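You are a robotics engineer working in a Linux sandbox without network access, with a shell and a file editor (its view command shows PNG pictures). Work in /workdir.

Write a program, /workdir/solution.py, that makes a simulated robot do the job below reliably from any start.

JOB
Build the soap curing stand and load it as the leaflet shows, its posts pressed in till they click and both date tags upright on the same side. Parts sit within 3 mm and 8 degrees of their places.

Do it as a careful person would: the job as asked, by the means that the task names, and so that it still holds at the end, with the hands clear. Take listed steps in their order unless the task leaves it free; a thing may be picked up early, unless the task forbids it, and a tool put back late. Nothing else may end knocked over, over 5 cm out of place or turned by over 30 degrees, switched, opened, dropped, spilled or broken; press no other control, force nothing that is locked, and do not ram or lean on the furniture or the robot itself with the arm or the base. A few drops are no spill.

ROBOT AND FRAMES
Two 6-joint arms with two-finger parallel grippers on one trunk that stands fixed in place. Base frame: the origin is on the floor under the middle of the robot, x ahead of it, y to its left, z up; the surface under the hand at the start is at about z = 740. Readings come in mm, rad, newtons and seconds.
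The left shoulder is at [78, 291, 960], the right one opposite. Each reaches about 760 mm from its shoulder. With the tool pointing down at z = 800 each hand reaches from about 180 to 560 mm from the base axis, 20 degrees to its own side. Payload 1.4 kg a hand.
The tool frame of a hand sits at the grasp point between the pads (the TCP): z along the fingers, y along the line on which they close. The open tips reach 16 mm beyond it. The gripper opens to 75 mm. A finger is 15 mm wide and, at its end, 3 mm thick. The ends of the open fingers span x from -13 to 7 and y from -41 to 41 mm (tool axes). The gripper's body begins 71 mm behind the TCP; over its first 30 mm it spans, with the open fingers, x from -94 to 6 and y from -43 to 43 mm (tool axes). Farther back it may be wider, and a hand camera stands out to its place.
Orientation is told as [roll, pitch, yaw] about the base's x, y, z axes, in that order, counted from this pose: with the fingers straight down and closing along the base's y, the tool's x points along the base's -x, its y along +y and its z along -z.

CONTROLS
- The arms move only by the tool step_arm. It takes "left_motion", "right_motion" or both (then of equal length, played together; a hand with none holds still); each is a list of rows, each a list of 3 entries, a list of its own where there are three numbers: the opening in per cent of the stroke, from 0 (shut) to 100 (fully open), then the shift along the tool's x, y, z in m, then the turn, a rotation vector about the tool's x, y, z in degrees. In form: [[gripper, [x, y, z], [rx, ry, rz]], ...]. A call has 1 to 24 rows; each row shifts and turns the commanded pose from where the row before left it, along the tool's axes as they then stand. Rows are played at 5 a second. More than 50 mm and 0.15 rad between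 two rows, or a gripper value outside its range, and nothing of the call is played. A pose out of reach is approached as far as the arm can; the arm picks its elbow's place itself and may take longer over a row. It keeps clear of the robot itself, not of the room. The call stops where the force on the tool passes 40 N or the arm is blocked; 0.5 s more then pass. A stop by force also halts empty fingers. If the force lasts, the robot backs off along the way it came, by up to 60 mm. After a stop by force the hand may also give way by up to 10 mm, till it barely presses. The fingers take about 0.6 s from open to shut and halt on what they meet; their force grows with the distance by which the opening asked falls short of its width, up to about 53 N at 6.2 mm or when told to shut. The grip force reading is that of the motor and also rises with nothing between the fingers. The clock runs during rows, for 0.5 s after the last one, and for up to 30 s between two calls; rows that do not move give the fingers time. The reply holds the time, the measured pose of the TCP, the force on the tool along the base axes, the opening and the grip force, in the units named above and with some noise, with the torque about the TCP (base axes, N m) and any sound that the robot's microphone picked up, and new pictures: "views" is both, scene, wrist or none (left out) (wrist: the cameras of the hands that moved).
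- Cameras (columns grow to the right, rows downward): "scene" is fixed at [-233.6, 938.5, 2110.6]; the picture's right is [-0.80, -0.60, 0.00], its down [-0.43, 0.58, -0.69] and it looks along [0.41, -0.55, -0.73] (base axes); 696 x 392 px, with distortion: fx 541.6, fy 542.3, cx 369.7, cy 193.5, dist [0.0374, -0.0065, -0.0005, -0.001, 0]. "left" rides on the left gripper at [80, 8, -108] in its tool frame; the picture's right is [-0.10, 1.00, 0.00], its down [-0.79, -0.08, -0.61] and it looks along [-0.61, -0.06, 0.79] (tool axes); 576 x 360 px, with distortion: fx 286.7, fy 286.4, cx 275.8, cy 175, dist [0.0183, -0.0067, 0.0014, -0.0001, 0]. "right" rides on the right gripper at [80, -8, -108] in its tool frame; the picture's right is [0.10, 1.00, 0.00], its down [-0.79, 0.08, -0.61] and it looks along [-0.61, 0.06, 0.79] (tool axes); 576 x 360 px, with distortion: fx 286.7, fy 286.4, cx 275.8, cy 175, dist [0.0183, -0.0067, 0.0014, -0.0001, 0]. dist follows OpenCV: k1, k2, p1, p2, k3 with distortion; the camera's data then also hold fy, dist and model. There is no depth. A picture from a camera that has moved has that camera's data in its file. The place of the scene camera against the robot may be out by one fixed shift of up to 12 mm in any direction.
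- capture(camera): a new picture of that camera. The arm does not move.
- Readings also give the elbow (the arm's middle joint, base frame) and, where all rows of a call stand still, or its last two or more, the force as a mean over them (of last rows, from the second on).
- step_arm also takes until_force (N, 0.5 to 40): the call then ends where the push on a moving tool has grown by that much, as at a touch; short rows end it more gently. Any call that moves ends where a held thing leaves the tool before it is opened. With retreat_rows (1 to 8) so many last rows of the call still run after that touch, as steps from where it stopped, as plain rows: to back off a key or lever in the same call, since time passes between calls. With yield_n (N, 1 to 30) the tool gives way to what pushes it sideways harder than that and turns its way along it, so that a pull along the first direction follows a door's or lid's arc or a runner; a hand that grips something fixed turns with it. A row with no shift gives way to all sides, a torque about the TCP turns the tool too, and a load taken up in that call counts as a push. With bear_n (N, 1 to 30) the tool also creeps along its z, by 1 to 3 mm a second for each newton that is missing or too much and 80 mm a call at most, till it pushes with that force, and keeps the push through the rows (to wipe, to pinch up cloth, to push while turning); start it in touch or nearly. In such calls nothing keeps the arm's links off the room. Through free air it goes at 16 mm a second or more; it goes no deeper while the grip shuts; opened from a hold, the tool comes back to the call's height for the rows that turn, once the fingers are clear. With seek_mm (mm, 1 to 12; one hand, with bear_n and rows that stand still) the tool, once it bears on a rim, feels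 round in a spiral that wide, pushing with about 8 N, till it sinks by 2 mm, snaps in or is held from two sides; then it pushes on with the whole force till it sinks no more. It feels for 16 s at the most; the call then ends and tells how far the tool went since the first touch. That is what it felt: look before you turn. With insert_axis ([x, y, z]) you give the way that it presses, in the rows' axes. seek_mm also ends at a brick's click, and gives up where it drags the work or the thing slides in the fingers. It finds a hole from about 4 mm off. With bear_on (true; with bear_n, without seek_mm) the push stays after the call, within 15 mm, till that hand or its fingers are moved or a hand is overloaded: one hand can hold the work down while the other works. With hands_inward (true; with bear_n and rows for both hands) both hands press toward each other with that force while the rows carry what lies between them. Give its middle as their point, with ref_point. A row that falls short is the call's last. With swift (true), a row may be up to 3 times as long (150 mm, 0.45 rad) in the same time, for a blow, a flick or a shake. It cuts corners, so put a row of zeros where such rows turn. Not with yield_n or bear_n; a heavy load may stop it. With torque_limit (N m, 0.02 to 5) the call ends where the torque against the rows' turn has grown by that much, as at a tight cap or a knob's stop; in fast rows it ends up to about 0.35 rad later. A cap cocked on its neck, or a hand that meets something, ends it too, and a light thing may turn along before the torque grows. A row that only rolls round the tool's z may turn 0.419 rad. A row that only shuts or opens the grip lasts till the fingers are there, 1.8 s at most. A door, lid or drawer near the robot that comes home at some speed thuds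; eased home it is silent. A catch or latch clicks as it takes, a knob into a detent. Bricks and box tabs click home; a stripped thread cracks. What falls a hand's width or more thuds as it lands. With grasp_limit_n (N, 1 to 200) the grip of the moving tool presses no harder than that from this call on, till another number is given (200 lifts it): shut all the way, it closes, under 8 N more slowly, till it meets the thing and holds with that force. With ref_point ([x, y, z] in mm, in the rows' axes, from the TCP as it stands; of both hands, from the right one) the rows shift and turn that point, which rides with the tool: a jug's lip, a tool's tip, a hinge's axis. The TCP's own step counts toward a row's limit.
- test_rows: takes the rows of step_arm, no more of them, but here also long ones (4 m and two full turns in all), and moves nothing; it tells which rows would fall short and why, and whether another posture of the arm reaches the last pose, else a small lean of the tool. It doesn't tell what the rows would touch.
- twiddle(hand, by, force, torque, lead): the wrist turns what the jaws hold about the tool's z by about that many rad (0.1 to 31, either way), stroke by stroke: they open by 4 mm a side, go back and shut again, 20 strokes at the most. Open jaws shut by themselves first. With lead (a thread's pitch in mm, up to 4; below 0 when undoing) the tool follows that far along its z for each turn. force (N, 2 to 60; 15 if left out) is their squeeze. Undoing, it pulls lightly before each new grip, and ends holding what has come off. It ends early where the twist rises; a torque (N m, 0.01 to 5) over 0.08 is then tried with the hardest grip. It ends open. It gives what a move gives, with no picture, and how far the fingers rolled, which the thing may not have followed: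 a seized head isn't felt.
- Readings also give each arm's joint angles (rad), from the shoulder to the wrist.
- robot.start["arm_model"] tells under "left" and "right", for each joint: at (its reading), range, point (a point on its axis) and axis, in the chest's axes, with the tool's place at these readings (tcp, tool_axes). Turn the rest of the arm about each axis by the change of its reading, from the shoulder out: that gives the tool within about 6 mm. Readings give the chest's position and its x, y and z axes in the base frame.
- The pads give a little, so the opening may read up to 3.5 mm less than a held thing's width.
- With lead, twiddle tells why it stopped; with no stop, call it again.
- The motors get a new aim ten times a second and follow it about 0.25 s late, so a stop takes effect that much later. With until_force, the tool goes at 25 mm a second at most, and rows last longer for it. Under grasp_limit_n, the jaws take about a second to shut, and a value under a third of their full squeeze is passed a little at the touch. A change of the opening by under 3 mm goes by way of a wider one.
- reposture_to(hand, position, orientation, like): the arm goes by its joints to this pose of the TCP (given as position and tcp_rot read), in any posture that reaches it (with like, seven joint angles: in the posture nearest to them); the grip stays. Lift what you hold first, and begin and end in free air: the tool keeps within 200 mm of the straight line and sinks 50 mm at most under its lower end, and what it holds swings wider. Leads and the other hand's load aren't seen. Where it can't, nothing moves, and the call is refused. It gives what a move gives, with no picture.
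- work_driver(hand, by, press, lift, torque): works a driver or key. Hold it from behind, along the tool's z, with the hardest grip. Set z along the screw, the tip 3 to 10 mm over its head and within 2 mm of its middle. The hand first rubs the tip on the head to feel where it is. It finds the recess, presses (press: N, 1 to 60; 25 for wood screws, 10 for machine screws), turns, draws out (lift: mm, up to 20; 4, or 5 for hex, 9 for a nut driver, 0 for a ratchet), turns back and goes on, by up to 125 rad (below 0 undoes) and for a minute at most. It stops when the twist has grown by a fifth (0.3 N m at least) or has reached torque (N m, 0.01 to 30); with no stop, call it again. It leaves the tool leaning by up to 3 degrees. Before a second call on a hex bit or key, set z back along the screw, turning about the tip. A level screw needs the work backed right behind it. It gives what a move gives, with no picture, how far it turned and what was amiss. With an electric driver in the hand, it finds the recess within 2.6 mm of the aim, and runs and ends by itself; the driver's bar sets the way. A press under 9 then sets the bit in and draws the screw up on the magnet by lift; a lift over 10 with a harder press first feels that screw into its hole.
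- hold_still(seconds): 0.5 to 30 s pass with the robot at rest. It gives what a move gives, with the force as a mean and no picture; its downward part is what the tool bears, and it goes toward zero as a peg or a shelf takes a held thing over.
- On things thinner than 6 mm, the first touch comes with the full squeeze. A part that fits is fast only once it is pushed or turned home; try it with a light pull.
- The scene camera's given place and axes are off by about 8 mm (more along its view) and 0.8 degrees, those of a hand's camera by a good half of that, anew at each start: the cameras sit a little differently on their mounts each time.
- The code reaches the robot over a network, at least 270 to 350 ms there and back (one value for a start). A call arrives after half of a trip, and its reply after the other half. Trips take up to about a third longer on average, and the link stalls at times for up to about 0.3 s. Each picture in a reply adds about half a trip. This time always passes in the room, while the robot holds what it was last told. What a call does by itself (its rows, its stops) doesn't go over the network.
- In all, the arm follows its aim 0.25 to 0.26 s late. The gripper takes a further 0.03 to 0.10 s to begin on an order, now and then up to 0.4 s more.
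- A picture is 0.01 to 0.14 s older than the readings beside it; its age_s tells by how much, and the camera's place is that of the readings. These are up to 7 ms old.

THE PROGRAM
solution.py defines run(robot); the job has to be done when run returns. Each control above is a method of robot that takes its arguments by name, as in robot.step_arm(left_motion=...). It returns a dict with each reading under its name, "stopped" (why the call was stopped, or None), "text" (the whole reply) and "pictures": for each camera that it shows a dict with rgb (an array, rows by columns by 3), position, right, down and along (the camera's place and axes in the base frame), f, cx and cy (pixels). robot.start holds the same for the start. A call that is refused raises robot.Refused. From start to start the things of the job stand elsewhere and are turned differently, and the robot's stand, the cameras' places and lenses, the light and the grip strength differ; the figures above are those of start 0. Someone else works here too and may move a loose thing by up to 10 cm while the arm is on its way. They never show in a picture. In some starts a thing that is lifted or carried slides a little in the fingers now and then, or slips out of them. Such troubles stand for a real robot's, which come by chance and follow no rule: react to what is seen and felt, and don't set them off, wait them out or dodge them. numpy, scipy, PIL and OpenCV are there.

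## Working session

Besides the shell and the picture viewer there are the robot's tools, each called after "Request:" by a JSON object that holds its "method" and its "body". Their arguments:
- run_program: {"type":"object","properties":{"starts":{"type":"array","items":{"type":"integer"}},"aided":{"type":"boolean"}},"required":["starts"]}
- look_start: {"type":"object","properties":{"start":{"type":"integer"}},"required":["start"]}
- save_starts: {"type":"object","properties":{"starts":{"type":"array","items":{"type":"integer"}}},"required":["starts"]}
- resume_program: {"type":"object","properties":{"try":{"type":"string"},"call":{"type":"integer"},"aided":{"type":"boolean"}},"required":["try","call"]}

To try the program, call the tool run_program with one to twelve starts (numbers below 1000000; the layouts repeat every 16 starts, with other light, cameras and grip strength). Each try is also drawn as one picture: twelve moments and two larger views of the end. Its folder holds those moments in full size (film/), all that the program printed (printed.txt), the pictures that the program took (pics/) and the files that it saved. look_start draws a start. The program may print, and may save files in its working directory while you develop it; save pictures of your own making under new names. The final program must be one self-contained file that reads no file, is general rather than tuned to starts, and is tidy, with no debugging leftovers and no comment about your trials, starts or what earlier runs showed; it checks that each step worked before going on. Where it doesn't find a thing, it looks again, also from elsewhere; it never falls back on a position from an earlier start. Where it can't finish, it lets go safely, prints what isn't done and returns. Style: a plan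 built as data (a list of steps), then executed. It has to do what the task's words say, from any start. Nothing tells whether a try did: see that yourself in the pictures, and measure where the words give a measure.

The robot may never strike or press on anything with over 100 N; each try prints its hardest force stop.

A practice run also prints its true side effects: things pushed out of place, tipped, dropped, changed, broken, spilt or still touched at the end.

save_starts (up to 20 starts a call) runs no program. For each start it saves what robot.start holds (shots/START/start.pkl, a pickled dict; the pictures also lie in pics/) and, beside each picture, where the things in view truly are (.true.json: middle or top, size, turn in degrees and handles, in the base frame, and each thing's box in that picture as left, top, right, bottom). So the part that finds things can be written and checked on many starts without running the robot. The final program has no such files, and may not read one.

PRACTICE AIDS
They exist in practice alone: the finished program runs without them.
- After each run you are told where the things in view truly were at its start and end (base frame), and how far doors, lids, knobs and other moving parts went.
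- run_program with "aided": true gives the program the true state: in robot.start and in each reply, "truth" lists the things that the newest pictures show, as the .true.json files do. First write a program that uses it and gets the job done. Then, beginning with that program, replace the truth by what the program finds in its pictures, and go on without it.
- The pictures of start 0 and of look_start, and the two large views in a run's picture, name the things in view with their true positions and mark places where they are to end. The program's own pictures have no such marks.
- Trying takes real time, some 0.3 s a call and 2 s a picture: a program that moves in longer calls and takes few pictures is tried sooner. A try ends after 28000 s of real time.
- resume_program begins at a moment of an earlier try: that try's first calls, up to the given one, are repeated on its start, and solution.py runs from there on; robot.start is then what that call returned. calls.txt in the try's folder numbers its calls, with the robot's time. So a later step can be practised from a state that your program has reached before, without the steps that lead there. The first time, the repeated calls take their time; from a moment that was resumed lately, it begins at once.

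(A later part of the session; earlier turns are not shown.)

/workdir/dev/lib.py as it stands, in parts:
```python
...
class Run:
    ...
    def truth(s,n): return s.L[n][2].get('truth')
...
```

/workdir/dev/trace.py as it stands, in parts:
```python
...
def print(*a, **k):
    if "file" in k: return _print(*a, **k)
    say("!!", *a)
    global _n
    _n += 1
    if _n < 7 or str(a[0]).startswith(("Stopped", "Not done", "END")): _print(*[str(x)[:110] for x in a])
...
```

Request:
{"method": "run_program", "body": {"starts": [144,145,146,149,150,151,152,153,154,155,156,157], "aided": true}}

```text
start 144: the program ran to its end; ended at 885 s after 407 calls; force stops 0; side effects: none; picture: runs/037_start144/film.png
truly, at the start (base frame, mm): curing stand base middle [536.0, -72.0, 761.0], turned -90.0 degrees; upper deck middle [396.0, -72.0, 775.0], turned -90.0 degrees; fresh charcoal soap middle [398.0, -339.0, 771.0], turned 89.0 degrees; fresh clay soap middle [553.0, 154.0, 771.0], turned 106.0 degrees; fresh charcoal soap middle [725.0, -335.0, 765.0], turned 139.0 degrees; fresh clay soap middle [368.0, 386.0, 768.0], turned -18.0 degrees; fresh charcoal soap middle [692.0, 231.0, 765.0], turned 63.0 degrees; fresh clay soap middle [387.0, -520.0, 765.0], turned -85.0 degrees; fresh rose soap middle [430.0, 229.0, 771.0], turned 135.0 degrees; fresh honey soap middle [517.0, -306.0, 771.0], turned 156.0 degrees; fresh rose soap middle [544.0, 402.0, 765.0], turned 72.0 degrees; fresh honey soap middle [521.0, -475.0, 771.0], turned 178.0 degrees; fresh rose soap middle [504.0, 246.0, 771.0], turned 168.0 degrees; fresh honey soap middle [418.0, -279.0, 771.0], turned -98.0 degrees; blue date tag middle [348.0, -422.0, 766.0],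 turned -90.0 degrees; orange date tag middle [348.0, -332.0, 766.0], turned -90.0 degrees
truly, at the end (base frame, mm): curing stand base middle [536.0, -72.0, 761.0], turned -90.0 degrees; upper deck middle [537.0, -71.0, 875.0], turned -90.0 degrees; fresh charcoal soap middle [536.0, -151.0, 789.0], turned 90.0 degrees; fresh clay soap middle [538.0, -107.0, 789.0], turned 91.0 degrees; fresh charcoal soap middle [537.0, -36.0, 789.0], turned 91.0 degrees; fresh clay soap middle [536.0, 6.0, 789.0], turned -90.0 degrees; fresh charcoal soap middle [537.0, 49.0, 789.0], turned 90.0 degrees; fresh clay soap middle [536.0, -193.0, 789.0], turned -90.0 degrees; fresh rose soap middle [538.0, -149.0, 879.0], turned 91.0 degrees; fresh honey soap middle [536.0, 7.0, 879.0], turned 90.0 degrees; fresh rose soap middle [538.0, -36.0, 879.0], turned 90.0 degrees; fresh honey soap middle [537.0, -192.0, 879.0], turned -90.0 degrees; fresh rose soap middle [537.0, 50.0, 879.0], turned -90.0 degrees; fresh honey soap middle [536.0, -107.0, 879.0], turned -90.0 degrees; blue date tag middle [501.0, -72.0, 784.0], turned 90.0 degrees; orange date tag middle [499.0, -72.0, 874.0], turned 90.0 degrees
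END calls 407 cpu 112 troubles 0 seated 19

start 145: the program ran to its end; ended at 1002 s after 495 calls; force stops 0; side effects: none; picture: runs/037_start145/film.png
truly, at the start (base frame, mm): curing stand base middle [586.0, -22.0, 761.0], turned -90.0 degrees; upper deck middle [446.0, -22.0, 775.0], turned -90.0 degrees; fresh charcoal soap middle [562.0, -520.0, 765.0], turned 25.0 degrees; fresh clay soap middle [568.0, 389.0, 771.0], turned -37.0 degrees; fresh charcoal soap middle [737.0, -332.0, 765.0], turned 165.0 degrees; fresh clay soap middle [537.0, 275.0, 771.0], turned -14.0 degrees; fresh charcoal soap middle [351.0, 231.0, 765.0], turned 1.0 degrees; fresh clay soap middle [621.0, -434.0, 771.0], turned 0.0 degrees; fresh rose soap middle [614.0, 304.0, 771.0], turned -98.0 degrees; fresh honey soap middle [544.0, -393.0, 771.0], turned 152.0 degrees; fresh rose soap middle [465.0, 470.0, 765.0], turned -64.0 degrees; fresh honey soap middle [433.0, -431.0, 771.0], turned -76.0 degrees; fresh rose soap middle [455.0, 217.0, 771.0], turned -23.0 degrees; fresh honey soap middle [613.0, -253.0, 771.0], turned -161.0 degrees; blue date tag middle [398.0, -372.0, 766.0], turned -90.0 degrees; orange date tag middle [398.0, -282.0, 766.0], turned -90.0 degrees
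truly, at the end (base frame, mm): curing stand base middle [586.0, -22.0, 761.0], turned -90.0 degrees; upper deck middle [586.0, -21.0, 875.0], turned -90.0 degrees; fresh charcoal soap middle [587.0, 15.0, 789.0], turned 91.0 degrees; fresh clay soap middle [587.0, 57.0, 789.0], turned -90.0 degrees; fresh charcoal soap middle [586.0, -102.0, 789.0], turned 90.0 degrees; fresh clay soap middle [586.0, -57.0, 789.0], turned -90.0 degrees; fresh charcoal soap middle [586.0, 99.0, 789.0], turned -90.0 degrees; fresh clay soap middle [587.0, -142.0, 789.0], turned 90.0 degrees; fresh rose soap middle [585.0, 16.0, 879.0], turned -90.0 degrees; fresh honey soap middle [585.0, -142.0, 879.0], turned 90.0 degrees; fresh rose soap middle [585.0, 101.0, 879.0], turned -90.0 degrees; fresh honey soap middle [585.0, -57.0, 879.0], turned -90.0 degrees; fresh rose soap middle [585.0, -100.0, 879.0], turned -90.0 degrees; fresh honey soap middle [585.0, 59.0, 879.0], turned 90.0 degrees; blue date tag middle [550.0, -22.0, 784.0], turned 90.0 degrees; orange date tag middle [548.0, -20.0, 874.0], turned -90.0 degrees
Trying again: the orange tag does not sit in its place
Trying again: the orange tag is not seen in its place
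END calls 495 cpu 112 troubles 2 seated 19

start 146: the program ran to its end; ended at 1165 s after 537 calls; force stops 0; side effects: none; picture: runs/037_start146/film.png
truly, at the start (base frame, mm): curing stand base middle [536.0, -222.0, 761.0], turned -90.0 degrees; upper deck middle [396.0, -222.0, 775.0], turned -90.0 degrees; fresh charcoal soap middle [481.0, -523.0, 771.0], turned 3.0 degrees; fresh clay soap middle [641.0, 50.0, 751.0], turned 160.0 degrees; fresh charcoal soap middle [683.0, -514.0, 765.0], turned -9.0 degrees; fresh clay soap middle [320.0, -74.0, 771.0], turned -176.0 degrees; fresh charcoal soap middle [497.0, 140.0, 771.0], turned -147.0 degrees; fresh clay soap middle [628.0, -638.0, 751.0], turned -116.0 degrees; fresh rose soap middle [623.0, 177.0, 751.0], turned -70.0 degrees; fresh honey soap middle [324.0, -671.0, 769.0], turned 16.0 degrees; fresh rose soap middle [435.0, 14.0, 771.0], turned 149.0 degrees; fresh honey soap middle [477.0, -691.0, 765.0], turned -67.0 degrees; fresh rose soap middle [556.0, 278.0, 765.0], turned 120.0 degrees; fresh honey soap middle [483.0, -449.0, 771.0], turned 61.0 degrees; blue date tag middle [348.0, -572.0, 766.0], turned -90.0 degrees; orange date tag middle [348.0, -482.0, 766.0], turned -90.0 degrees
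truly, at the end (base frame, mm): curing stand base middle [536.0, -222.0, 761.0], turned -90.0 degrees; upper deck middle [536.0, -221.0, 875.0], turned -90.0 degrees; fresh charcoal soap middle [535.0, -186.0, 789.0], turned 90.0 degrees; fresh clay soap middle [536.0, -142.0, 789.0], turned -90.0 degrees; fresh charcoal soap middle [535.0, -301.0, 789.0], turned -90.0 degrees; fresh clay soap middle [535.0, -342.0, 789.0], turned 90.0 degrees; fresh charcoal soap middle [535.0, -101.0, 789.0], turned -90.0 degrees; fresh clay soap middle [536.0, -259.0, 789.0], turned 90.0 degrees; fresh rose soap middle [537.0, -185.0, 879.0], turned 89.0 degrees; fresh honey soap middle [536.0, -257.0, 879.0], turned 90.0 degrees; fresh rose soap middle [535.0, -299.0, 879.0], turned 89.0 degrees; fresh honey soap middle [535.0, -343.0, 879.0], turned -90.0 degrees; fresh rose soap middle [536.0, -101.0, 879.0], turned 90.0 degrees; fresh honey soap middle [535.0, -143.0, 879.0], turned 89.0 degrees; blue date tag middle [500.0, -221.0, 784.0], turned -89.0 degrees; orange date tag middle [498.0, -220.0, 874.0], turned 90.0 degrees
Trying again: the rose soap slipped out of the fingers
END calls 537 cpu 152 troubles 1 seated 19

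start 149: the program ran to its end; ended at 939 s after 440 calls; force stops 0; side effects: none; picture: runs/037_start149/film.png
truly, at the start (base frame, mm): curing stand base middle [536.0, -122.0, 761.0], turned -90.0 degrees; upper deck middle [396.0, -122.0, 775.0], turned -90.0 degrees; fresh charcoal soap middle [418.0, -448.0, 771.0], turned 70.0 degrees; fresh clay soap middle [535.0, 167.0, 771.0], turned 97.0 degrees; fresh charcoal soap middle [436.0, -357.0, 771.0], turned -90.0 degrees; fresh charcoal soap middle [415.0, 174.0, 771.0], turned -73.0 degrees; fresh clay soap middle [463.0, -532.0, 771.0], turned -65.0 degrees; fresh rose soap middle [493.0, 233.0, 771.0], turned 72.0 degrees; fresh honey soap middle [300.0, -526.0, 765.0], turned 174.0 degrees; fresh rose soap middle [434.0, 394.0, 765.0], turned 86.0 degrees; fresh honey soap middle [563.0, -441.0, 771.0], turned 97.0 degrees; fresh rose soap middle [630.0, 328.0, 751.0], turned 5.0 degrees; fresh honey soap middle [553.0, -524.0, 771.0], turned 62.0 degrees; blue date tag middle [348.0, -472.0, 766.0], turned -90.0 degrees; orange date tag middle [348.0, -382.0, 766.0], turned -90.0 degrees; corner post middle [348.0, 263.0, 802.0], turned -90.0 degrees
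truly, at the end (base frame, mm): curing stand base middle [536.0, -122.0, 761.0], turned -90.0 degrees; upper deck middle [536.0, -121.0, 875.0], turned -90.0 degrees; fresh clay soap middle [536.0, -158.0, 789.0], turned -90.0 degrees; fresh charcoal soap middle [536.0, -201.0, 789.0], turned -90.0 degrees; fresh clay soap middle [537.0, -244.0, 789.0], turned -90.0 degrees; fresh rose soap middle [537.0, -86.0, 879.0], turned 91.0 degrees; fresh honey soap middle [538.0, -242.0, 879.0], turned -90.0 degrees; fresh rose soap middle [537.0, -1.0, 879.0], turned 90.0 degrees; fresh honey soap middle [537.0, -158.0, 879.0], turned 90.0 degrees; fresh rose soap middle [537.0, -201.0, 879.0], turned 90.0 degrees; fresh honey soap middle [535.0, -43.0, 879.0], turned 90.0 degrees; orange date tag middle [499.0, -122.0, 874.0], turned 91.0 degrees; corner post middle [570.0, -284.0, 806.0], turned -149.0 degrees; corner post middle [502.0, -284.0, 806.0], turned -149.0 degrees; red tape gun middle [490.0, 627.0, 769.0], turned 10.0 degrees
Trying again: the charcoal soap is not seen in its place
END calls 440 cpu 112 troubles 1 seated 19

start 150: the program ran to its end; ended at 979 s after 437 calls; force stops 0; side effects: none; picture: runs/037_start150/film.png
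truly, at the start (base frame, mm): curing stand base middle [486.0, -172.0, 761.0], turned -90.0 degrees; upper deck middle [346.0, -172.0, 775.0], turned -90.0 degrees; fresh charcoal soap middle [594.0, -469.0, 765.0], turned 80.0 degrees; fresh clay soap middle [445.0, 171.0, 771.0], turned 121.0 degrees; fresh charcoal soap middle [332.0, -446.0, 771.0], turned 175.0 degrees; fresh clay soap middle [247.0, 66.0, 765.0], turned 180.0 degrees; fresh charcoal soap middle [420.0, 245.0, 771.0], turned -76.0 degrees; fresh clay soap middle [378.0, -379.0, 771.0], turned -80.0 degrees; fresh rose soap middle [585.0, 99.0, 751.0], turned 107.0 degrees; fresh honey soap middle [566.0, -546.0, 769.0], turned 127.0 degrees; fresh rose soap middle [641.0, 149.0, 765.0], turned 165.0 degrees; fresh honey soap middle [500.0, -628.0, 769.0], turned -148.0 degrees; fresh rose soap middle [358.0, 52.0, 771.0], turned 81.0 degrees; fresh honey soap middle [403.0, -457.0, 771.0], turned -97.0 degrees; blue date tag middle [298.0, -522.0, 766.0], turned -90.0 degrees; orange date tag middle [298.0, -432.0, 766.0], turned -90.0 degrees
truly, at the end (base frame, mm): curing stand base middle [486.0, -172.0, 761.0], turned -90.0 degrees; upper deck middle [486.0, -172.0, 875.0], turned -90.0 degrees; fresh charcoal soap middle [487.0, -252.0, 789.0], turned 90.0 degrees; fresh clay soap middle [487.0, -209.0, 789.0], turned 90.0 degrees; fresh charcoal soap middle [486.0, -136.0, 789.0], turned -90.0 degrees; fresh clay soap middle [487.0, -93.0, 789.0], turned 90.0 degrees; fresh charcoal soap middle [485.0, -51.0, 789.0], turned -90.0 degrees; fresh clay soap middle [486.0, -293.0, 789.0], turned -90.0 degrees; fresh rose soap middle [486.0, -135.0, 879.0], turned 90.0 degrees;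 fresh honey soap middle [487.0, -94.0, 879.0], turned 90.0 degrees; fresh rose soap middle [485.0, -52.0, 879.0], turned 90.0 degrees; fresh honey soap middle [487.0, -208.0, 879.0], turned -90.0 degrees; fresh rose soap middle [486.0, -250.0, 879.0], turned 90.0 degrees; fresh honey soap middle [486.0, -294.0, 879.0], turned -90.0 degrees; blue date tag middle [450.0, -172.0, 784.0], turned 90.0 degrees; orange date tag middle [449.0, -171.0, 874.0], turned 90.0 degrees
END calls 437 cpu 138 troubles 0 seated 19

start 151: the program ran to its end; ended at 964 s after 427 calls; force stops 0; side effects: none; picture: runs/037_start151/film.png
truly, at the start (base frame, mm): curing stand base middle [486.0, -122.0, 761.0], turned -90.0 degrees; upper deck middle [346.0, -122.0, 775.0], turned -90.0 degrees; fresh charcoal soap middle [519.0, -590.0, 765.0], turned 53.0 degrees; fresh clay soap middle [419.0, 292.0, 771.0], turned 170.0 degrees; fresh charcoal soap middle [386.0, -357.0, 771.0], turned -90.0 degrees; fresh clay soap middle [345.0, 399.0, 765.0], turned -153.0 degrees; fresh charcoal soap middle [500.0, 220.0, 771.0], turned -72.0 degrees; fresh clay soap middle [488.0, -340.0, 771.0], turned -67.0 degrees; fresh rose soap middle [497.0, 289.0, 771.0], turned 70.0 degrees; fresh honey soap middle [564.0, -410.0, 769.0], turned 67.0 degrees; fresh rose soap middle [624.0, 253.0, 765.0], turned -62.0 degrees; fresh honey soap middle [473.0, -469.0, 771.0], turned -59.0 degrees; fresh rose soap middle [565.0, 146.0, 765.0], turned 3.0 degrees; fresh honey soap middle [318.0, -544.0, 771.0], turned 94.0 degrees; blue date tag middle [298.0, -472.0, 766.0], turned -90.0 degrees; orange date tag middle [298.0, -382.0, 766.0], turned -90.0 degrees
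truly, at the end (base frame, mm): curing stand base middle [486.0, -122.0, 761.0], turned -90.0 degrees; upper deck middle [486.0, -123.0, 875.0], turned -90.0 degrees; fresh charcoal soap middle [487.0, -201.0, 789.0], turned 90.0 degrees; fresh clay soap middle [486.0, -159.0, 789.0], turned 89.0 degrees; fresh charcoal soap middle [486.0, -86.0, 789.0], turned -90.0 degrees; fresh clay soap middle [486.0, -45.0, 789.0], turned -90.0 degrees; fresh charcoal soap middle [486.0, -1.0, 789.0], turned -90.0 degrees; fresh clay soap middle [486.0, -243.0, 789.0], turned -90.0 degrees; fresh rose soap middle [488.0, -3.0, 879.0], turned 90.0 degrees; fresh honey soap middle [487.0, -159.0, 879.0], turned 90.0 degrees; fresh rose soap middle [488.0, -88.0, 879.0], turned -90.0 degrees; fresh honey soap middle [487.0, -45.0, 879.0], turned -91.0 degrees; fresh rose soap middle [486.0, -202.0, 879.0], turned 90.0 degrees; fresh honey soap middle [486.0, -243.0, 879.0], turned 89.0 degrees; blue date tag middle [450.0, -122.0, 784.0], turned 90.0 degrees; orange date tag middle [449.0, -123.0, 874.0], turned 90.0 degrees
END calls 427 cpu 134 troubles 0 seated 19

start 152: the program ran to its end; ended at 1114 s after 512 calls; force stops 0; side effects: none; picture: runs/037_start152/film.png
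truly, at the start (base frame, mm): curing stand base middle [586.0, -122.0, 761.0], turned -90.0 degrees; upper deck middle [446.0, -122.0, 775.0], turned -90.0 degrees; fresh charcoal soap middle [603.0, -382.0, 771.0], turned 102.0 degrees; fresh clay soap middle [613.0, 188.0, 771.0], turned -47.0 degrees; fresh charcoal soap middle [484.0, -586.0, 751.0], turned -76.0 degrees; fresh clay soap middle [496.0, 415.0, 765.0], turned 110.0 degrees; fresh charcoal soap middle [611.0, 114.0, 771.0], turned 81.0 degrees; fresh clay soap middle [486.0, -481.0, 771.0], turned -90.0 degrees; fresh rose soap middle [703.0, 198.0, 765.0], turned -179.0 degrees; fresh honey soap middle [496.0, -429.0, 771.0], turned -66.0 degrees; fresh rose soap middle [485.0, 242.0, 771.0], turned 106.0 degrees; fresh honey soap middle [623.0, -532.0, 771.0], turned 9.0 degrees; fresh rose soap middle [581.0, 264.0, 771.0], turned -118.0 degrees; fresh honey soap middle [376.0, -563.0, 770.0], turned 126.0 degrees; blue date tag middle [398.0, -472.0, 766.0], turned -90.0 degrees; orange date tag middle [398.0, -382.0, 766.0], turned -90.0 degrees
truly, at the end (base frame, mm): curing stand base middle [586.0, -122.0, 761.0], turned -90.0 degrees; upper deck middle [587.0, -123.0, 875.0], turned -90.0 degrees; fresh charcoal soap middle [586.0, -202.0, 789.0], turned 90.0 degrees; fresh clay soap middle [587.0, -157.0, 789.0], turned -90.0 degrees; fresh charcoal soap middle [585.0, -87.0, 789.0], turned 90.0 degrees; fresh clay soap middle [587.0, -44.0, 789.0], turned 91.0 degrees; fresh charcoal soap middle [587.0, -2.0, 789.0], turned 90.0 degrees; fresh clay soap middle [587.0, -244.0, 789.0], turned -90.0 degrees; fresh rose soap middle [586.0, -2.0, 879.0], turned -89.0 degrees; fresh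 honey soap middle [587.0, -244.0, 879.0], turned -90.0 degrees; fresh rose soap middle [587.0, -87.0, 879.0], turned 90.0 degrees; fresh honey soap middle [587.0, -44.0, 879.0], turned -90.0 degrees; fresh rose soap middle [588.0, -201.0, 879.0], turned 90.0 degrees; fresh honey soap middle [586.0, -160.0, 879.0], turned -90.0 degrees; blue date tag middle [550.0, -123.0, 784.0], turned 91.0 degrees; orange date tag middle [549.0, -123.0, 874.0], turned 90.0 degrees
Trying again: the honey soap slipped out of the fingers
Trying again: the rose soap slipped out of the fingers
END calls 512 cpu 120 troubles 2 seated 19

start 153: the program ran to its end; ended at 1062 s after 475 calls; force stops 0; side effects: none; picture: runs/037_start153/film.png
truly, at the start (base frame, mm): curing stand base middle [586.0, -72.0, 761.0], turned -90.0 degrees; upper deck middle [436.0, -94.0, 775.0], turned 95.0 degrees; fresh charcoal soap middle [503.0, -311.0, 771.0], turned -87.0 degrees; fresh clay soap middle [530.0, 352.0, 771.0], turned 7.0 degrees; fresh charcoal soap middle [400.0, -538.0, 751.0], turned -80.0 degrees; fresh clay soap middle [592.0, 152.0, 771.0], turned 86.0 degrees; fresh charcoal soap middle [668.0, 338.0, 769.0], turned -58.0 degrees; fresh clay soap middle [687.0, -484.0, 751.0], turned 9.0 degrees; fresh rose soap middle [434.0, 450.0, 765.0], turned -72.0 degrees; fresh honey soap middle [527.0, -370.0, 771.0], turned -120.0 degrees; fresh rose soap middle [603.0, 241.0, 771.0], turned -17.0 degrees; fresh honey soap middle [497.0, -511.0, 770.0], turned 28.0 degrees; fresh rose soap middle [482.0, 200.0, 771.0], turned 132.0 degrees; fresh honey soap middle [662.0, -370.0, 769.0], turned 107.0 degrees; blue date tag middle [398.0,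 -422.0, 766.0], turned -90.0 degrees; orange date tag middle [398.0, -332.0, 766.0], turned -90.0 degrees
truly, at the end (base frame, mm): curing stand base middle [586.0, -72.0, 761.0], turned -90.0 degrees; upper deck middle [587.0, -71.0, 875.0], turned -90.0 degrees; fresh charcoal soap middle [585.0, -152.0, 789.0], turned -90.0 degrees; fresh clay soap middle [586.0, 7.0, 789.0], turned 90.0 degrees; fresh charcoal soap middle [587.0, -36.0, 789.0], turned -90.0 degrees; fresh clay soap middle [587.0, -192.0, 789.0], turned 90.0 degrees; fresh charcoal soap middle [587.0, 49.0, 789.0], turned -90.0 degrees; fresh clay soap middle [586.0, -107.0, 789.0], turned -90.0 degrees; fresh rose soap middle [588.0, 50.0, 879.0], turned -90.0 degrees; fresh honey soap middle [588.0, -191.0, 879.0], turned -90.0 degrees; fresh rose soap middle [588.0, -35.0, 879.0], turned -90.0 degrees; fresh honey soap middle [587.0, -108.0, 879.0], turned 90.0 degrees; fresh rose soap middle [587.0, -150.0, 879.0], turned 90.0 degrees; fresh honey soap middle [589.0, 8.0, 879.0], turned 90.0 degrees; blue date tag middle [551.0, -71.0, 784.0], turned 90.0 degrees; orange date tag middle [550.0, -71.0, 874.0], turned -90.0 degrees
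Trying again: the charcoal soap slipped out of the fingers
END calls 475 cpu 131 troubles 1 seated 19

start 154: the program ran to its end; ended at 1433 s after 698 calls; force stops 0; side effects: none; picture: runs/037_start154/film.png
truly, at the start (base frame, mm): curing stand base middle [586.0, -22.0, 761.0], turned -90.0 degrees; upper deck middle [446.0, -22.0, 775.0], turned -90.0 degrees; fresh charcoal soap middle [513.0, -320.0, 771.0], turned 2.0 degrees; fresh clay soap middle [548.0, 345.0, 771.0], turned -1.0 degrees; fresh charcoal soap middle [552.0, -418.0, 771.0], turned -85.0 degrees; fresh clay soap middle [475.0, 343.0, 771.0], turned 139.0 degrees; fresh charcoal soap middle [613.0, 373.0, 771.0], turned 94.0 degrees; fresh clay soap middle [443.0, -287.0, 771.0], turned 174.0 degrees; fresh rose soap middle [472.0, 437.0, 768.0], turned 14.0 degrees; fresh honey soap middle [734.0, -312.0, 765.0], turned 68.0 degrees; fresh rose soap middle [625.0, 214.0, 771.0], turned -46.0 degrees; fresh honey soap middle [456.0, -517.0, 765.0], turned 43.0 degrees; fresh rose soap middle [486.0, 213.0, 771.0], turned -90.0 degrees; fresh honey soap middle [661.0, -427.0, 765.0], turned -7.0 degrees; blue date tag middle [398.0, -372.0, 766.0], turned -90.0 degrees; orange date tag middle [398.0, -282.0, 766.0], turned -90.0 degrees
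truly, at the end (base frame, mm): curing stand base middle [588.0, -22.0, 761.0], turned -90.0 degrees; upper deck middle [589.0, -22.0, 875.0], turned -90.0 degrees; fresh charcoal soap middle [588.0, 15.0, 789.0], turned 90.0 degrees; fresh clay soap middle [588.0, -59.0, 789.0], turned -90.0 degrees; fresh charcoal soap middle [589.0, -99.0, 789.0], turned -90.0 degrees; fresh clay soap middle [590.0, 56.0, 789.0], turned 90.0 degrees; fresh charcoal soap middle [589.0, 99.0, 789.0], turned 90.0 degrees; fresh clay soap middle [588.0, -142.0, 789.0], turned -90.0 degrees; fresh rose soap middle [589.0, 98.0, 879.0], turned -90.0 degrees; fresh honey soap middle [591.0, 57.0, 879.0], turned 90.0 degrees; fresh rose soap middle [590.0, -99.0, 879.0], turned -90.0 degrees; fresh honey soap middle [590.0, -143.0, 879.0], turned 90.0 degrees; fresh rose soap middle [591.0, 15.0, 879.0], turned -90.0 degrees; fresh honey soap middle [590.0, -57.0, 879.0], turned 91.0 degrees; blue date tag middle [551.0, -22.0, 784.0], turned 90.0 degrees; orange date tag middle [552.0, -22.0, 874.0], turned -90.0 degrees
Trying again: the post slipped out of the fingers
Trying again: the post is not seen in its place
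Trying again: the post is not seen in its place
Trying again: the honey soap does not go into its place
END calls 698 cpu 200 troubles 4 seated 19

start 155: the program ran to its end; ended at 905 s after 414 calls; force stops 0; side effects: none; picture: runs/037_start155/film.png
truly, at the start (base frame, mm): curing stand base middle [486.0, -22.0, 761.0], turned -90.0 degrees; upper deck middle [346.0, -22.0, 775.0], turned -90.0 degrees; fresh charcoal soap middle [278.0, -474.0, 769.0], turned 146.0 degrees; fresh clay soap middle [485.0, 207.0, 771.0], turned 133.0 degrees; fresh charcoal soap middle [533.0, -264.0, 771.0], turned 112.0 degrees; fresh clay soap middle [371.0, 333.0, 771.0], turned 104.0 degrees; fresh charcoal soap middle [421.0, 424.0, 765.0], turned -92.0 degrees; fresh clay soap middle [354.0, -443.0, 771.0], turned 28.0 degrees; fresh rose soap middle [514.0, 348.0, 771.0], turned -43.0 degrees; fresh honey soap middle [617.0, -463.0, 765.0], turned 30.0 degrees; fresh rose soap middle [526.0, 427.0, 769.0], turned 127.0 degrees; fresh honey soap middle [372.0, -332.0, 771.0], turned 170.0 degrees; fresh rose soap middle [314.0, 486.0, 765.0], turned 134.0 degrees; fresh honey soap middle [457.0, -361.0, 771.0], turned -40.0 degrees; blue date tag middle [298.0, -372.0, 766.0], turned -90.0 degrees; orange date tag middle [298.0, -282.0, 766.0], turned -90.0 degrees
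truly, at the end (base frame, mm): curing stand base middle [486.0, -22.0, 761.0], turned -90.0 degrees; upper deck middle [486.0, -23.0, 875.0], turned -90.0 degrees; fresh charcoal soap middle [486.0, 14.0, 789.0], turned -90.0 degrees; fresh clay soap middle [487.0, -57.0, 789.0], turned 90.0 degrees; fresh charcoal soap middle [487.0, -102.0, 789.0], turned 90.0 degrees; fresh clay soap middle [486.0, 57.0, 789.0], turned 90.0 degrees; fresh charcoal soap middle [487.0, 100.0, 789.0], turned -90.0 degrees; fresh clay soap middle [487.0, -143.0, 789.0], turned 90.0 degrees; fresh rose soap middle [486.0, 13.0, 879.0], turned -91.0 degrees; fresh honey soap middle [486.0, 55.0, 879.0], turned 90.0 degrees; fresh rose soap middle [486.0, -101.0, 879.0], turned 90.0 degrees; fresh honey soap middle [485.0, -58.0, 879.0], turned -90.0 degrees; fresh rose soap middle [486.0, 98.0, 879.0], turned 90.0 degrees; fresh honey soap middle [485.0, -144.0, 879.0], turned -90.0 degrees; blue date tag middle [450.0, -22.0, 784.0], turned 90.0 degrees; orange date tag middle [448.0, -23.0, 874.0], turned -90.0 degrees
END calls 414 cpu 127 troubles 0 seated 19

start 156: the program ran to its end; ended at 1061 s after 505 calls; force stops 0; side effects: none; picture: runs/037_start156/film.png
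truly, at the start (base frame, mm): curing stand base middle [586.0, -172.0, 761.0], turned -90.0 degrees; upper deck middle [446.0, -172.0, 775.0], turned -90.0 degrees; fresh charcoal soap middle [477.0, -449.0, 771.0], turned 88.0 degrees; fresh clay soap middle [612.0, 54.0, 771.0], turned -82.0 degrees; fresh charcoal soap middle [595.0, -507.0, 771.0], turned -126.0 degrees; fresh clay soap middle [422.0, 333.0, 765.0], turned -26.0 degrees; fresh charcoal soap middle [498.0, 308.0, 765.0], turned 154.0 degrees; fresh clay soap middle [665.0, -439.0, 765.0], turned 174.0 degrees; fresh rose soap middle [457.0, 123.0, 771.0], turned -40.0 degrees; fresh honey soap middle [383.0, -622.0, 765.0], turned -105.0 degrees; fresh rose soap middle [544.0, 85.0, 771.0], turned -12.0 degrees; fresh honey soap middle [624.0, -639.0, 751.0], turned 100.0 degrees; fresh rose soap middle [568.0, 332.0, 765.0], turned -151.0 degrees; fresh honey soap middle [591.0, -407.0, 771.0], turned -90.0 degrees; blue date tag middle [398.0, -522.0, 766.0], turned -90.0 degrees; orange date tag middle [398.0, -432.0, 766.0], turned -90.0 degrees
truly, at the end (base frame, mm): curing stand base middle [586.0, -172.0, 761.0], turned -90.0 degrees; upper deck middle [587.0, -172.0, 875.0], turned -90.0 degrees; fresh charcoal soap middle [587.0, -251.0, 789.0], turned 90.0 degrees; fresh clay soap middle [587.0, -292.0, 789.0], turned -89.0 degrees; fresh charcoal soap middle [586.0, -136.0, 789.0], turned -90.0 degrees; fresh clay soap middle [587.0, -94.0, 789.0], turned -90.0 degrees; fresh charcoal soap middle [588.0, -51.0, 789.0], turned 90.0 degrees; fresh clay soap middle [587.0, -209.0, 789.0], turned 90.0 degrees; fresh rose soap middle [588.0, -250.0, 879.0], turned -90.0 degrees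; fresh honey soap middle [588.0, -94.0, 879.0], turned -90.0 degrees; fresh rose soap middle [588.0, -136.0, 879.0], turned -90.0 degrees; fresh honey soap middle [588.0, -208.0, 879.0], turned 90.0 degrees; fresh rose soap middle [588.0, -50.0, 879.0], turned -90.0 degrees; fresh honey soap middle [588.0, -293.0, 879.0], turned -90.0 degrees; blue date tag middle [551.0, -172.0, 784.0], turned 90.0 degrees; orange date tag middle [552.0, -172.0, 874.0], turned 90.0 degrees
Trying again: the honey soap slipped out of the fingers
END calls 505 cpu 123 troubles 1 seated 19

start 157: the program ran to its end; ended at 990 s after 464 calls; force stops 0; side effects: none; picture: runs/037_start157/film.png
truly, at the start (base frame, mm): curing stand base middle [486.0, -72.0, 761.0], turned -90.0 degrees; upper deck middle [346.0, -72.0, 775.0], turned -90.0 degrees; fresh charcoal soap middle [434.0, -355.0, 771.0], turned -104.0 degrees; fresh clay soap middle [453.0, 167.0, 771.0], turned -119.0 degrees; fresh charcoal soap middle [284.0, -517.0, 769.0], turned -49.0 degrees; fresh clay soap middle [603.0, 297.0, 765.0], turned -123.0 degrees; fresh charcoal soap middle [545.0, 389.0, 751.0], turned -100.0 degrees; fresh clay soap middle [407.0, -458.0, 771.0], turned 60.0 degrees; fresh rose soap middle [395.0, 430.0, 765.0], turned 173.0 degrees; fresh honey soap middle [495.0, -451.0, 771.0], turned 173.0 degrees; fresh rose soap middle [552.0, 197.0, 770.0], turned 124.0 degrees; fresh honey soap middle [565.0, -484.0, 769.0], turned -79.0 degrees; fresh rose soap middle [461.0, 365.0, 770.0], turned 20.0 degrees; fresh honey soap middle [671.0, -340.0, 765.0], turned 174.0 degrees; blue date tag middle [298.0, -422.0, 766.0], turned -90.0 degrees; orange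 date tag middle [298.0, -332.0, 766.0], turned -90.0 degrees
truly, at the end (base frame, mm): curing stand base middle [486.0, -72.0, 761.0], turned -90.0 degrees; upper deck middle [487.0, -73.0, 875.0], turned -90.0 degrees; fresh charcoal soap middle [487.0, -37.0, 789.0], turned -90.0 degrees; fresh clay soap middle [485.0, 6.0, 789.0], turned -90.0 degrees; fresh charcoal soap middle [486.0, -151.0, 789.0], turned 90.0 degrees; fresh clay soap middle [487.0, -108.0, 789.0], turned -90.0 degrees; fresh charcoal soap middle [486.0, 48.0, 789.0], turned -90.0 degrees; fresh clay soap middle [487.0, -194.0, 789.0], turned 90.0 degrees; fresh rose soap middle [488.0, -152.0, 879.0], turned 90.0 degrees; fresh honey soap middle [486.0, -193.0, 879.0], turned -90.0 degrees; fresh rose soap middle [487.0, 47.0, 879.0], turned 90.0 degrees; fresh honey soap middle [486.0, 5.0, 879.0], turned -90.0 degrees; fresh rose soap middle [487.0, -36.0, 879.0], turned -90.0 degrees; fresh honey soap middle [488.0, -109.0, 879.0], turned 90.0 degrees; blue date tag middle [450.0, -72.0, 784.0], turned 90.0 degrees; orange date tag middle [449.0, -74.0, 874.0], turned -89.0 degrees
Trying again: the fingers met something at the charcoal soap
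Trying again: the charcoal soap is not seen in its place
Trying again: the honey soap was not gripped well
END calls 464 cpu 144 troubles 3 seated 19
```

```bash
cd /workdir/dev && cat t27.py | head -20; timeout 200 python t27.py 037_start149 2>&1 | tail -5; cd ..; for s in 145; do grep -n "^MOVE orange" runs/037_start$s/log.txt; awk '/^MOVE orange/{f=1} f' runs/037_start$s/log.txt | cut -c1-165 | head -120; done
```

```text
from ld import *
for d in sys.argv[1:]:
    R=Run(d);last={}
    for n in range(1,len(R.L)):
        for u in R.truth(n) or []:
            if 'tag' in u['name'] or 'deck' in u['name'] or 'base' in u['name']: last[u['name']]=(n,u['centre'],u['tilt'])
    print(d,len(R.L),last)
037_start149 441 {'curing stand base': (440, [536.0, -122.0, 761.0], 0), 'upper deck': (440, [536.0, -121.0, 875.0], 0), 'blue date tag': (440, [500.0, -122.0, 784.0], 0), 'orange date tag': (440, [499.0, -122.0, 874.0], 5)}
645:MOVE orange tag [ 395.6 -282.7  766.6] right w3 lean 41>40 askew 0.0 cost 2.5 SEAT [546.  -22.4 878.8]
680:MOVE orange tag [547.5 -27.2 879.2] left w3 lean 40>14 askew -9.0 cost 15.6 STAGE [434.4  67.5 766. ]
696:MOVE orange tag [545.3 -26.5 878.9] left w3 lean 39>14 askew -9.0 cost 15.2 STAGE [434.4  67.5 766. ]
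725:MOVE orange tag [436.8  66.2 766. ] right w3 lean 39>40 askew 0.0 cost 2.3 SEAT [546.  -22.4 878.8]
MOVE orange tag [ 395.6 -282.7  766.6] right w3 lean 41>40 askew 0.0 cost 2.5 SEAT [546.  -22.4 878.8]
   #419 t839/990/97 r n10  [ 401.  -300.5  839.4] F [0.6 0.8 0.3] w 25.2 0.1  
   #420 picture right
  confirm orange tag [ 1.9  0.1  0.7  0.1 -0.3 -0.4] share 0.68 n66
   #421 t843/993/97 r n12 until=18 [ 396.4 -282.   785.6] F [ 0.5 -0.5  0.9] w 25.2 0.1  
   #422 t845/995/97 r n1 grasp=40 [ 398.2 -281.9  785.4] F [ 1.6 -0.2  0.4] w 2.1 34.3  
   #423 t847/997/97 r n4  [ 397.2 -280.6  809.8] F [ 2.7 -1.2 -0.7] w 2.1 33.7  
   #424 t851/1002/98 r n15  [542.  -23.8 958.4] F [-6.  -2.  -2.8] w 2.1 34.2  
   #425 picture right
  load [-0.2 13.9 -7.2 -0.6  0.2  0.9] share 0.97 n45 rel [-1.9 13.9 53.9 -0.5 -0.   1.2]
  tray [-1.1  0.7  0.5  0.  -0.   0. ]
   #426 t854/1006/99 r n3  [542.2 -37.1 955.7] F [6.  2.2 1.2] w 2.1 33.9  
   #427 t856/1007/99 r n5  [543.4 -37.8 931.4] F [4.  1.5 1.2] w 2.1 33.9  
   #428 picture right
  tray [ 0.7  0.3 -0.4  0.1 -0.  -0.1]
   #429 t858/1010/99 r n4  [545.4 -36.  917.8] F [-0.5  0.1  1.3] w 2.1 34.6  
   #430 t859/1011/99 r n1  [544.7 -36.8 914. ] F [ 2.2  1.2 -0.4] w 2.1 34.6  
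   #431 t860/1013/99 r n4  [545.8 -36.6 905.5] F [ 0.5 -0.5  0.7] w 2.1 33.9  
  sunk to 2 [ 0.7  0.4  1.6  0.2 -0.3  0.1]
   #432 t862/1015/99 r n2  [545.9 -36.3 902.8] F [1.8 0.6 4.7] w 2.1 34.2  
  sunk to -3 [ 0.8  0.8 -1.1  0.2 -0.3  0. ]
   #433 picture right
  tray [ 1.   0.8 -0.6  0.  -0.  -0.2]
  HOME orange tag -0.9 
   #434 t864/1018/99 r n1  [545.6 -36.1 903.1] F [1.2 1.1 0. ] w 8.5 0.1  
   #435 t866/1019/99 r n5  [543.9 -49.9 930.4] F [ 2.7  0.9 -0.9] w 8.5 0.0  
   #436 picture right
  tray [ 0.8  0.9 -0.4  0.  -0.  -0.2]
   #437 t872/1023/99 r n24  [450.8 -12.2 981.2] F [-3.6 -4.2 -1.6] w 0.2 42.1  
   #438 t874/1024/99 r n10  [ 433.5    6.6 1001. ] F [3.9 3.8 2.5] w 0.2 43.0  
   #439 picture right
   #440 t878/1027/99 r n10  [ 446.9  -81.9 1003.3] F [1.7 1.1 0.8] w 0.2 42.5  
   #441 picture right
  STOCK [('base', 0), ('deck', 'S'), ('honey ', 'S'), ('honey ', 'S'), ('honey ', 'S'), ('rose s', 'S'), ('rose s', 'S'), ('rose s', 'S'), ('orange', 7)]
!! Trying again: the orange tag does not sit in its place
MOVE orange tag [547.5 -27.2 879.2] left w3 lean 40>14 askew -9.0 cost 15.6 STAGE [434.4  67.5 766. ]
   #442 t887/1038/104 r n14  [ 252.4 -441.6 1019.5] F [ 2.5 -1.3  2.2] w 0.2 42.4  
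   #443 t892/1041/104 l n24  [558.1  81.7 971.4] F [-5.6  1.8 -1.5] w 12.8 0.0  
   #444 t895/1042/104 l n7  [541.7  -4.4 958.1] F [ 1.  -0.2  0.3] w 12.8 0.1  
   #445 picture left
  MISLAY orange tag [547.5 -27.2 879.2]
!! Trying again: the orange tag is not seen in its place
   #446 t898/1044/104 l n8  [ 492.6   86.8 1008.6] F [-4.5  1.4 -1.6] w 0.1 20.7  
   #447 picture left
   #448 t901/1046/104 l n10  [ 427.7   14.3 1012.2] F [ 0.9 -1.  -0.7] w 0.1 20.8  
   #449 picture left
   #450 t906/1049/104 l n19  [ 167.1  509.2 1018.7] F [0.9 1.6 1.8] w 0.1 20.9  
   #451 t909/1051/104 r n13  [ 434.1  -90.3 1010.3] F [-2.8 -1.6 -1.7] w 0.2 42.2  
   #452 picture right
  STOCK [('deck', 'S'), ('honey ', 'S'), ('honey ', 'S'), ('honey ', 'S'), ('rose s', 'S'), ('rose s', 'S'), ('rose s', 'S'), ('orange', 2)]
  FOUND [] lost []
MOVE orange tag [545.3 -26.5 878.9] left w3 lean 39>14 askew -9.0 cost 15.2 STAGE [434.4  67.5 766. ]
   #453 t918/1062/109 r n13  [ 249.2 -439.2 1018.2] F [-0.9  1.5 -0.5] w 0.2 42.3  
   #454 t924/1064/109 l n24  [557.7  81.2 970.8] F [-5.7  1.5 -2. ] w 12.9 0.1  
   #455 t926/1066/109 l n7  [539.9  -4.6 954.8] F [ 3.3 -1.7  1.2] w 12.9 0.0  
   #456 picture left
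  confirm orange tag [0. 0. 0. 0. 0. 0.] share 0.26 n44
   #457 t930/1068/109 l n13 until=18 [545.1 -24.2 901.1] F [-1.5  0.6  0.3] w 12.9 0.0  
   #458 t932/1070/109 l n1 grasp=40 [544.  -24.1 900.6] F [0.9 0.1 2.1] w 2.2 33.2  
   #459 t933/1073/109 l n4  [545.2 -23.3 917. ] F [-1.9  0.3 -9.7] w 2.6 33.5  
   #460 t936/1077/109 l n12  [436.2  58.7 822.3] F [ 0.2 -0.7  1.9] w 2.2 32.2  
   #461 picture left
  load [-0.5 -5.9 -5.5 -3.4 -0.1 -0. ] share 0.98 n53 rel [  0.1 -10.   28.8  -4.5  -0.4   0.4]
   #462 t939/1081/110 l n4  [436.3  66.3 815.2] F [ 1.9 -1.3 -0.2] w 2.2 32.5  
   #463 picture left
  load [-0.1  0.   0.  -0.1  0.  -0.1] share 0.99 n53 rel [ 0.1 -0.7 21.2 -0.5 -0.3 -0.3]
   #464 t942/1083/110 l n6  [436.2  67.  797.2] F [-1.8  0.7  2.4] w 2.2 32.4  
  sunk to 3 [ 0.6  0.3  3.1 -0.2 -0.1 -0.2]
   #465 t943/1084/110 l n2  [436.1  66.9 791.3] F [0.1 0.4 0.7] w 2.2 31.9  
  sunk to -3 [ 0.5  0.2 -2.8 -0.2 -0.1 -0.2]
   #466 t944/1085/110 l n2  [436.5  67.5 789.5] F [ 1.7 -1.8  8.3] w 2.2 32.1  
  sunk to -7 [ 1.   0.8 -4.6 -0.2 -0.2 -0.2]
   #467 t945/1087/110 l n2  [436.5  67.2 787.9] F [-2.1 -0.1 10.6] w 2.2 32.7  
  sunk to -11 [ 1.   0.5 -6.2 -0.1 -0.3 -0.2]
   #468 t946/1088/110 l n1  [436.5  66.7 788.4] F [-1.6  2.   7.5] w 2.0 32.3  
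  sunk to -8 [ 1.   0.  -5.7 -0.1 -0.3 -0.3]
   #469 t949/1090/110 l n1  [436.1  66.6 789.3] F [ 1.  -0.9 -0.5] w 8.3 0.0  
   #470 t950/1091/110 l n5  [436.2  71.1 818.1] F [ 1.6 -1.6 -0.8] w 8.3 0.0  
   #471 picture left
  confirm orange tag [ 1.4 -1.3  0.  -0.   0.4  0.3] share 0.73 n54
MOVE orange tag [436.8  66.2 766. ] right w3 lean 39>40 askew 0.0 cost 2.3 SEAT [546.  -22.4 878.8]
   #472 t957/1096/111 l n22  [ 173.3  511.9 1022.8] F [-0.6 -0.1 -0.3] w 8.3 0.0  
   #473 t961/1099/111 r n19  [433.9  46.5 841.3] F [0.6 1.7 1.2] w 24.6 0.0  
   #474 picture right
  confirm orange tag [-1.2  6.9  0.8  0.1  0.2  0.1] share 0.93 n66
   #475 t965/1102/111 r n13 until=18 [435.7  72.5 784. ] F [-1.7 -1.2  1.8] w 24.6 0.0  
   #476 t967/1103/111 r n1 grasp=40 [436.6  73.1 783.7] F [-0.1 -0.2  1.4] w 1.9 54.8  
   #477 t968/1104/111 r n4  [436.3  73.2 806.6] F [-0.6 -0.6 -2.7] w 2.4 34.4  
   #478 t972/1108/111 r n12  [541.3 -22.5 956.9] F [1.9 0.4 1.5] w 2.4 33.7  
   #479 picture right
  load [-0.3 -0.6  0.9 -0.9 -0.2 -0.3] share 0.94 n55 rel [-3.3 -1.1 61.4 -1.4 -0.1 -0.8]
  tray [ 0.8 -0.2  0.1  0.   0.  -0.1]
   #480 t974/1110/111 r n2  [542.  -21.2 947. ] F [1.2 0.4 0.7] w 2.4 34.1  
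   #481 t976/1112/111 r n6  [546.7 -20.1 925.1] F [2.1 0.5 0.7] w 2.4 34.3  
   #482 picture right
  tray [ 1.2 -0.1 -0.6  0.   0.  -0. ]
   #483 t978/1114/111 r n4  [546.7 -21.2 905. ] F [1.7 1.1 0.4] w 2.4 34.2  
   #484 t979/1116/111 r n3  [545.9 -20.6 896.1] F [2.1 0.3 0.9] w 2.4 34.4  
  sunk to 2 [-0.4  0.7  1.1  0.2 -0.2  0.2]
   #485 t980/1117/111 r n2  [546.  -20.3 893.7] F [-0.1 -0.9  1.6] w 2.4 33.9  
  sunk to -3 [-0.3  1.  -1.3  0.2 -0.2  0.2]
   #486 picture right
  tray [ 1.2  0.4 -1.4  0.  -0.  -0.2]
  HOME orange tag -0.5 
   #487 t982/1120/111 r n1  [545.8 -20.6 890.4] F [3.3 1.3 0.7] w 8.7 0.0  
   #488 t984/1121/111 r n5  [545.9 -32.5 925.5] F [-5.9 -1.4 -0.4] w 8.7 0.0  
   #489 picture right
  tray [ 0.8  1.  -1.5  0.1 -0.1 -0.1]
   #490 t990/1126/112 r n24  [463.8 -14.2 969. ] F [-1.8 -1.5 -0.8] w 0.1 42.6  
   #491 t994/1128/112 r n15  [433.    5.8 999.4] F [3.4 3.9 2. ] w 0.1 42.0  
   #492 picture right
   #493 t997/1130/112 r n10  [ 447.   -81.4 1001.8] F [3.2 1.5 1.6] w 0.1 41.7  
   #494 picture right
  STOCK [('base', 0), ('deck', 'S'), ('honey ', 'S'), ('honey ', 'S'), ('honey ', 'S'), ('rose s', 'S'), ('rose s', 'S'), ('rose s', 'S'), ('orange', 'S')]
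   #495 t1002/1133/112 r n14  [ 255.6 -443.2 1018.5] F [ 1.6 -0.7  0.9] w 0.1 42.0  
!! END calls 495 cpu 112 troubles 2 seated 19
```

```bash
cd /workdir/dev && cat > t43.py <<'E'
import os;os.environ['NOWB']='1'
from ld import *
R=Run(sys.argv[1])
for n in range(int(sys.argv[3]),int(sys.argv[4])):
    for u in R.truth(n) or []:
        if sys.argv[2] in u['name'] and R.L[n][0]=='capture': print(n,u['name'],u['centre'],u['tilt'],u['yaw'])
E
timeout 100 python t43.py 037_start145 orange 418 495; cd ..; grep -n "^!!\|^MOVE post\|^MOVE honey\|FOUND\|MISLAY" runs/037_start154/log.txt | cut -c1-170; grep -n "^!!\|FOUND\|MISLAY" runs/037_start157/log.txt | cut -c1-170
```

```text
418 orange date tag [398.0, -282.0, 766.0] 0 -90.0
420 orange date tag [398.0, -282.0, 766.0] 0 -90.0
425 orange date tag [545.0, -23.0, 941.0] 10 -90.0
428 orange date tag [544.0, -35.0, 914.0] 9 -91.0
433 orange date tag [547.0, -34.0, 886.0] 10 -91.0
436 orange date tag [547.0, -25.0, 880.0] 25 -93.0
439 orange date tag [547.0, -25.0, 880.0] 25 -93.0
441 orange date tag [547.0, -25.0, 880.0] 25 -93.0
445 orange date tag [547.0, -25.0, 880.0] 25 -93.0
447 orange date tag [547.0, -25.0, 880.0] 25 -93.0
449 orange date tag [547.0, -25.0, 880.0] 25 -93.0
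452 orange date tag [547.0, -25.0, 880.0] 25 -93.0
456 orange date tag [547.0, -25.0, 880.0] 25 -93.0
461 orange date tag [436.0, 62.0, 799.0] 6 -89.0
463 orange date tag [436.0, 72.0, 792.0] 2 -90.0
471 orange date tag [437.0, 71.0, 766.0] 0 -90.0
474 orange date tag [437.0, 71.0, 766.0] 0 -90.0
479 orange date tag [542.0, -23.0, 941.0] 10 -90.0
482 orange date tag [548.0, -19.0, 909.0] 10 -89.0
486 orange date tag [547.0, -21.0, 878.0] 10 -89.0
489 orange date tag [548.0, -20.0, 874.0] 6 -90.0
492 orange date tag [548.0, -20.0, 874.0] 6 -90.0
494 orange date tag [548.0, -20.0, 874.0] 6 -90.0
45:  FOUND [('honey soap', [734.0, -313.0, 763.0], [-0.02, -0.0, 1.0], False), ('honey soap', [660.0, -429.0, 765.0], [-0.01, -0.02, 1.0], False), ('honey soap', [455.0, 
289:MOVE post [397.2 364.6 802.8] left w18 lean 29>29 askew 0.0 cost 1.2 SEAT [618.9 139.5 805. ]
299:!! Trying again: the post slipped out of the fingers
300:  MISLAY post [574.2 315.8 857.3]
308:  FOUND [('post', [550.0, 361.0, 754.0], [-1.0, -0.0, -0.01], False)] lost []
309:MOVE post [396.4 259.7 801. ] left w18 lean 29>29 askew 0.0 cost 0.8 SEAT [618.9 139.5 805. ]
342:MOVE post [396.3 207.5 801.2] right w18 lean 37>37 askew 0.0 cost 1.8 SEAT [ 618.3 -184.7  805. ]
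369:MOVE post [396.6 312.4 801. ] left w18 lean 15>14 askew 0.0 cost 0.5 SEAT [550.9 139.6 805. ]
373:  MISLAY post [396.6 312.4 801. ]
374:!! Trying again: the post is not seen in its place
384:  FOUND [('post', [399.0, 311.0, 805.0], [0.09, -0.04, 0.99], False)] lost []
385:MOVE post [398.8 311.3 804.9] left w18 lean 20>14 askew 0.0 cost 0.1 SEAT [550.9 139.6 805. ]
419:MOVE post [550.4 360.1 754.4] left w18 lean 20>22 askew 0.0 cost 10.5 STAGE [537.6 457.5 749. ]
424:  MISLAY post [550.4 360.1 754.4]
425:!! Trying again: the post is not seen in its place
433:  FOUND [('post', [494.0, 320.0, 754.0], [-1.0, -0.01, -0.01], False)] lost []
434:MOVE post [494.4 320.  754.1] left w18 lean 14>15 askew 0.0 cost 10.5 STAGE [537.6 457.5 749. ]
453:MOVE post [538.5 454.9 749.9] left w18 lean -37>52 askew 0.0 cost 3.7 SEAT [ 550.3 -184.6  805. ]
588:MOVE honey soap [ 454.7 -519.2  766.2] right w22 lean 45>45 askew 0 cost 1.6 SEAT [ 584.4 -143.6  879. ]
645:MOVE honey soap [ 733.6 -313.5  763.3] right w22 lean 53>52 askew 0 cost 1.9 SEAT [584.7  56.1 879. ]
931:!! Trying again: the honey soap does not go into its place
932:MOVE honey soap [587.7  53.3 902. ] right w21 lean 53>53 askew 0.0 cost 0.8 STAGE [477.6  37.5 771. ]
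946:MOVE honey soap [482.7  41.2 772. ] left w22 lean 30>30 askew 0 cost 1.4 SEAT [584.7  56.1 879. ]
974:MOVE honey soap [ 659.6 -428.6  764.7] right w22 lean 45>45 askew 30 cost 4.5 SEAT [584.5 -58.6 879. ]
1168:!! END calls 698 cpu 200 troubles 4 seated 19
43:  FOUND [('honey soap', [494.0, -453.0, 771.0], [-0.0, -0.01, 1.0], False), ('honey soap', [564.0, -486.0, 769.0], [-0.13, 0.01, 0.99], False), ('honey soap', [672.0, 
205:!! Trying again: the fingers met something at the charcoal soap
210:  MISLAY charcoal soap [543.8 391.2 750.3]
211:!! Trying again: the charcoal soap is not seen in its place
219:  FOUND [('charcoal soap', [614.0, 390.0, 746.0], [0.03, 1.0, -0.01], False)] lost []
627:  MISLAY honey soap [ 667.9 -337.5  762.4]
628:!! Trying again: the honey soap was not gripped well
637:  FOUND [('honey soap', [698.0, -323.0, 761.0], [-0.0, -0.01, 1.0], False)] lost []
706:!! END calls 464 cpu 144 troubles 3 seated 19
```

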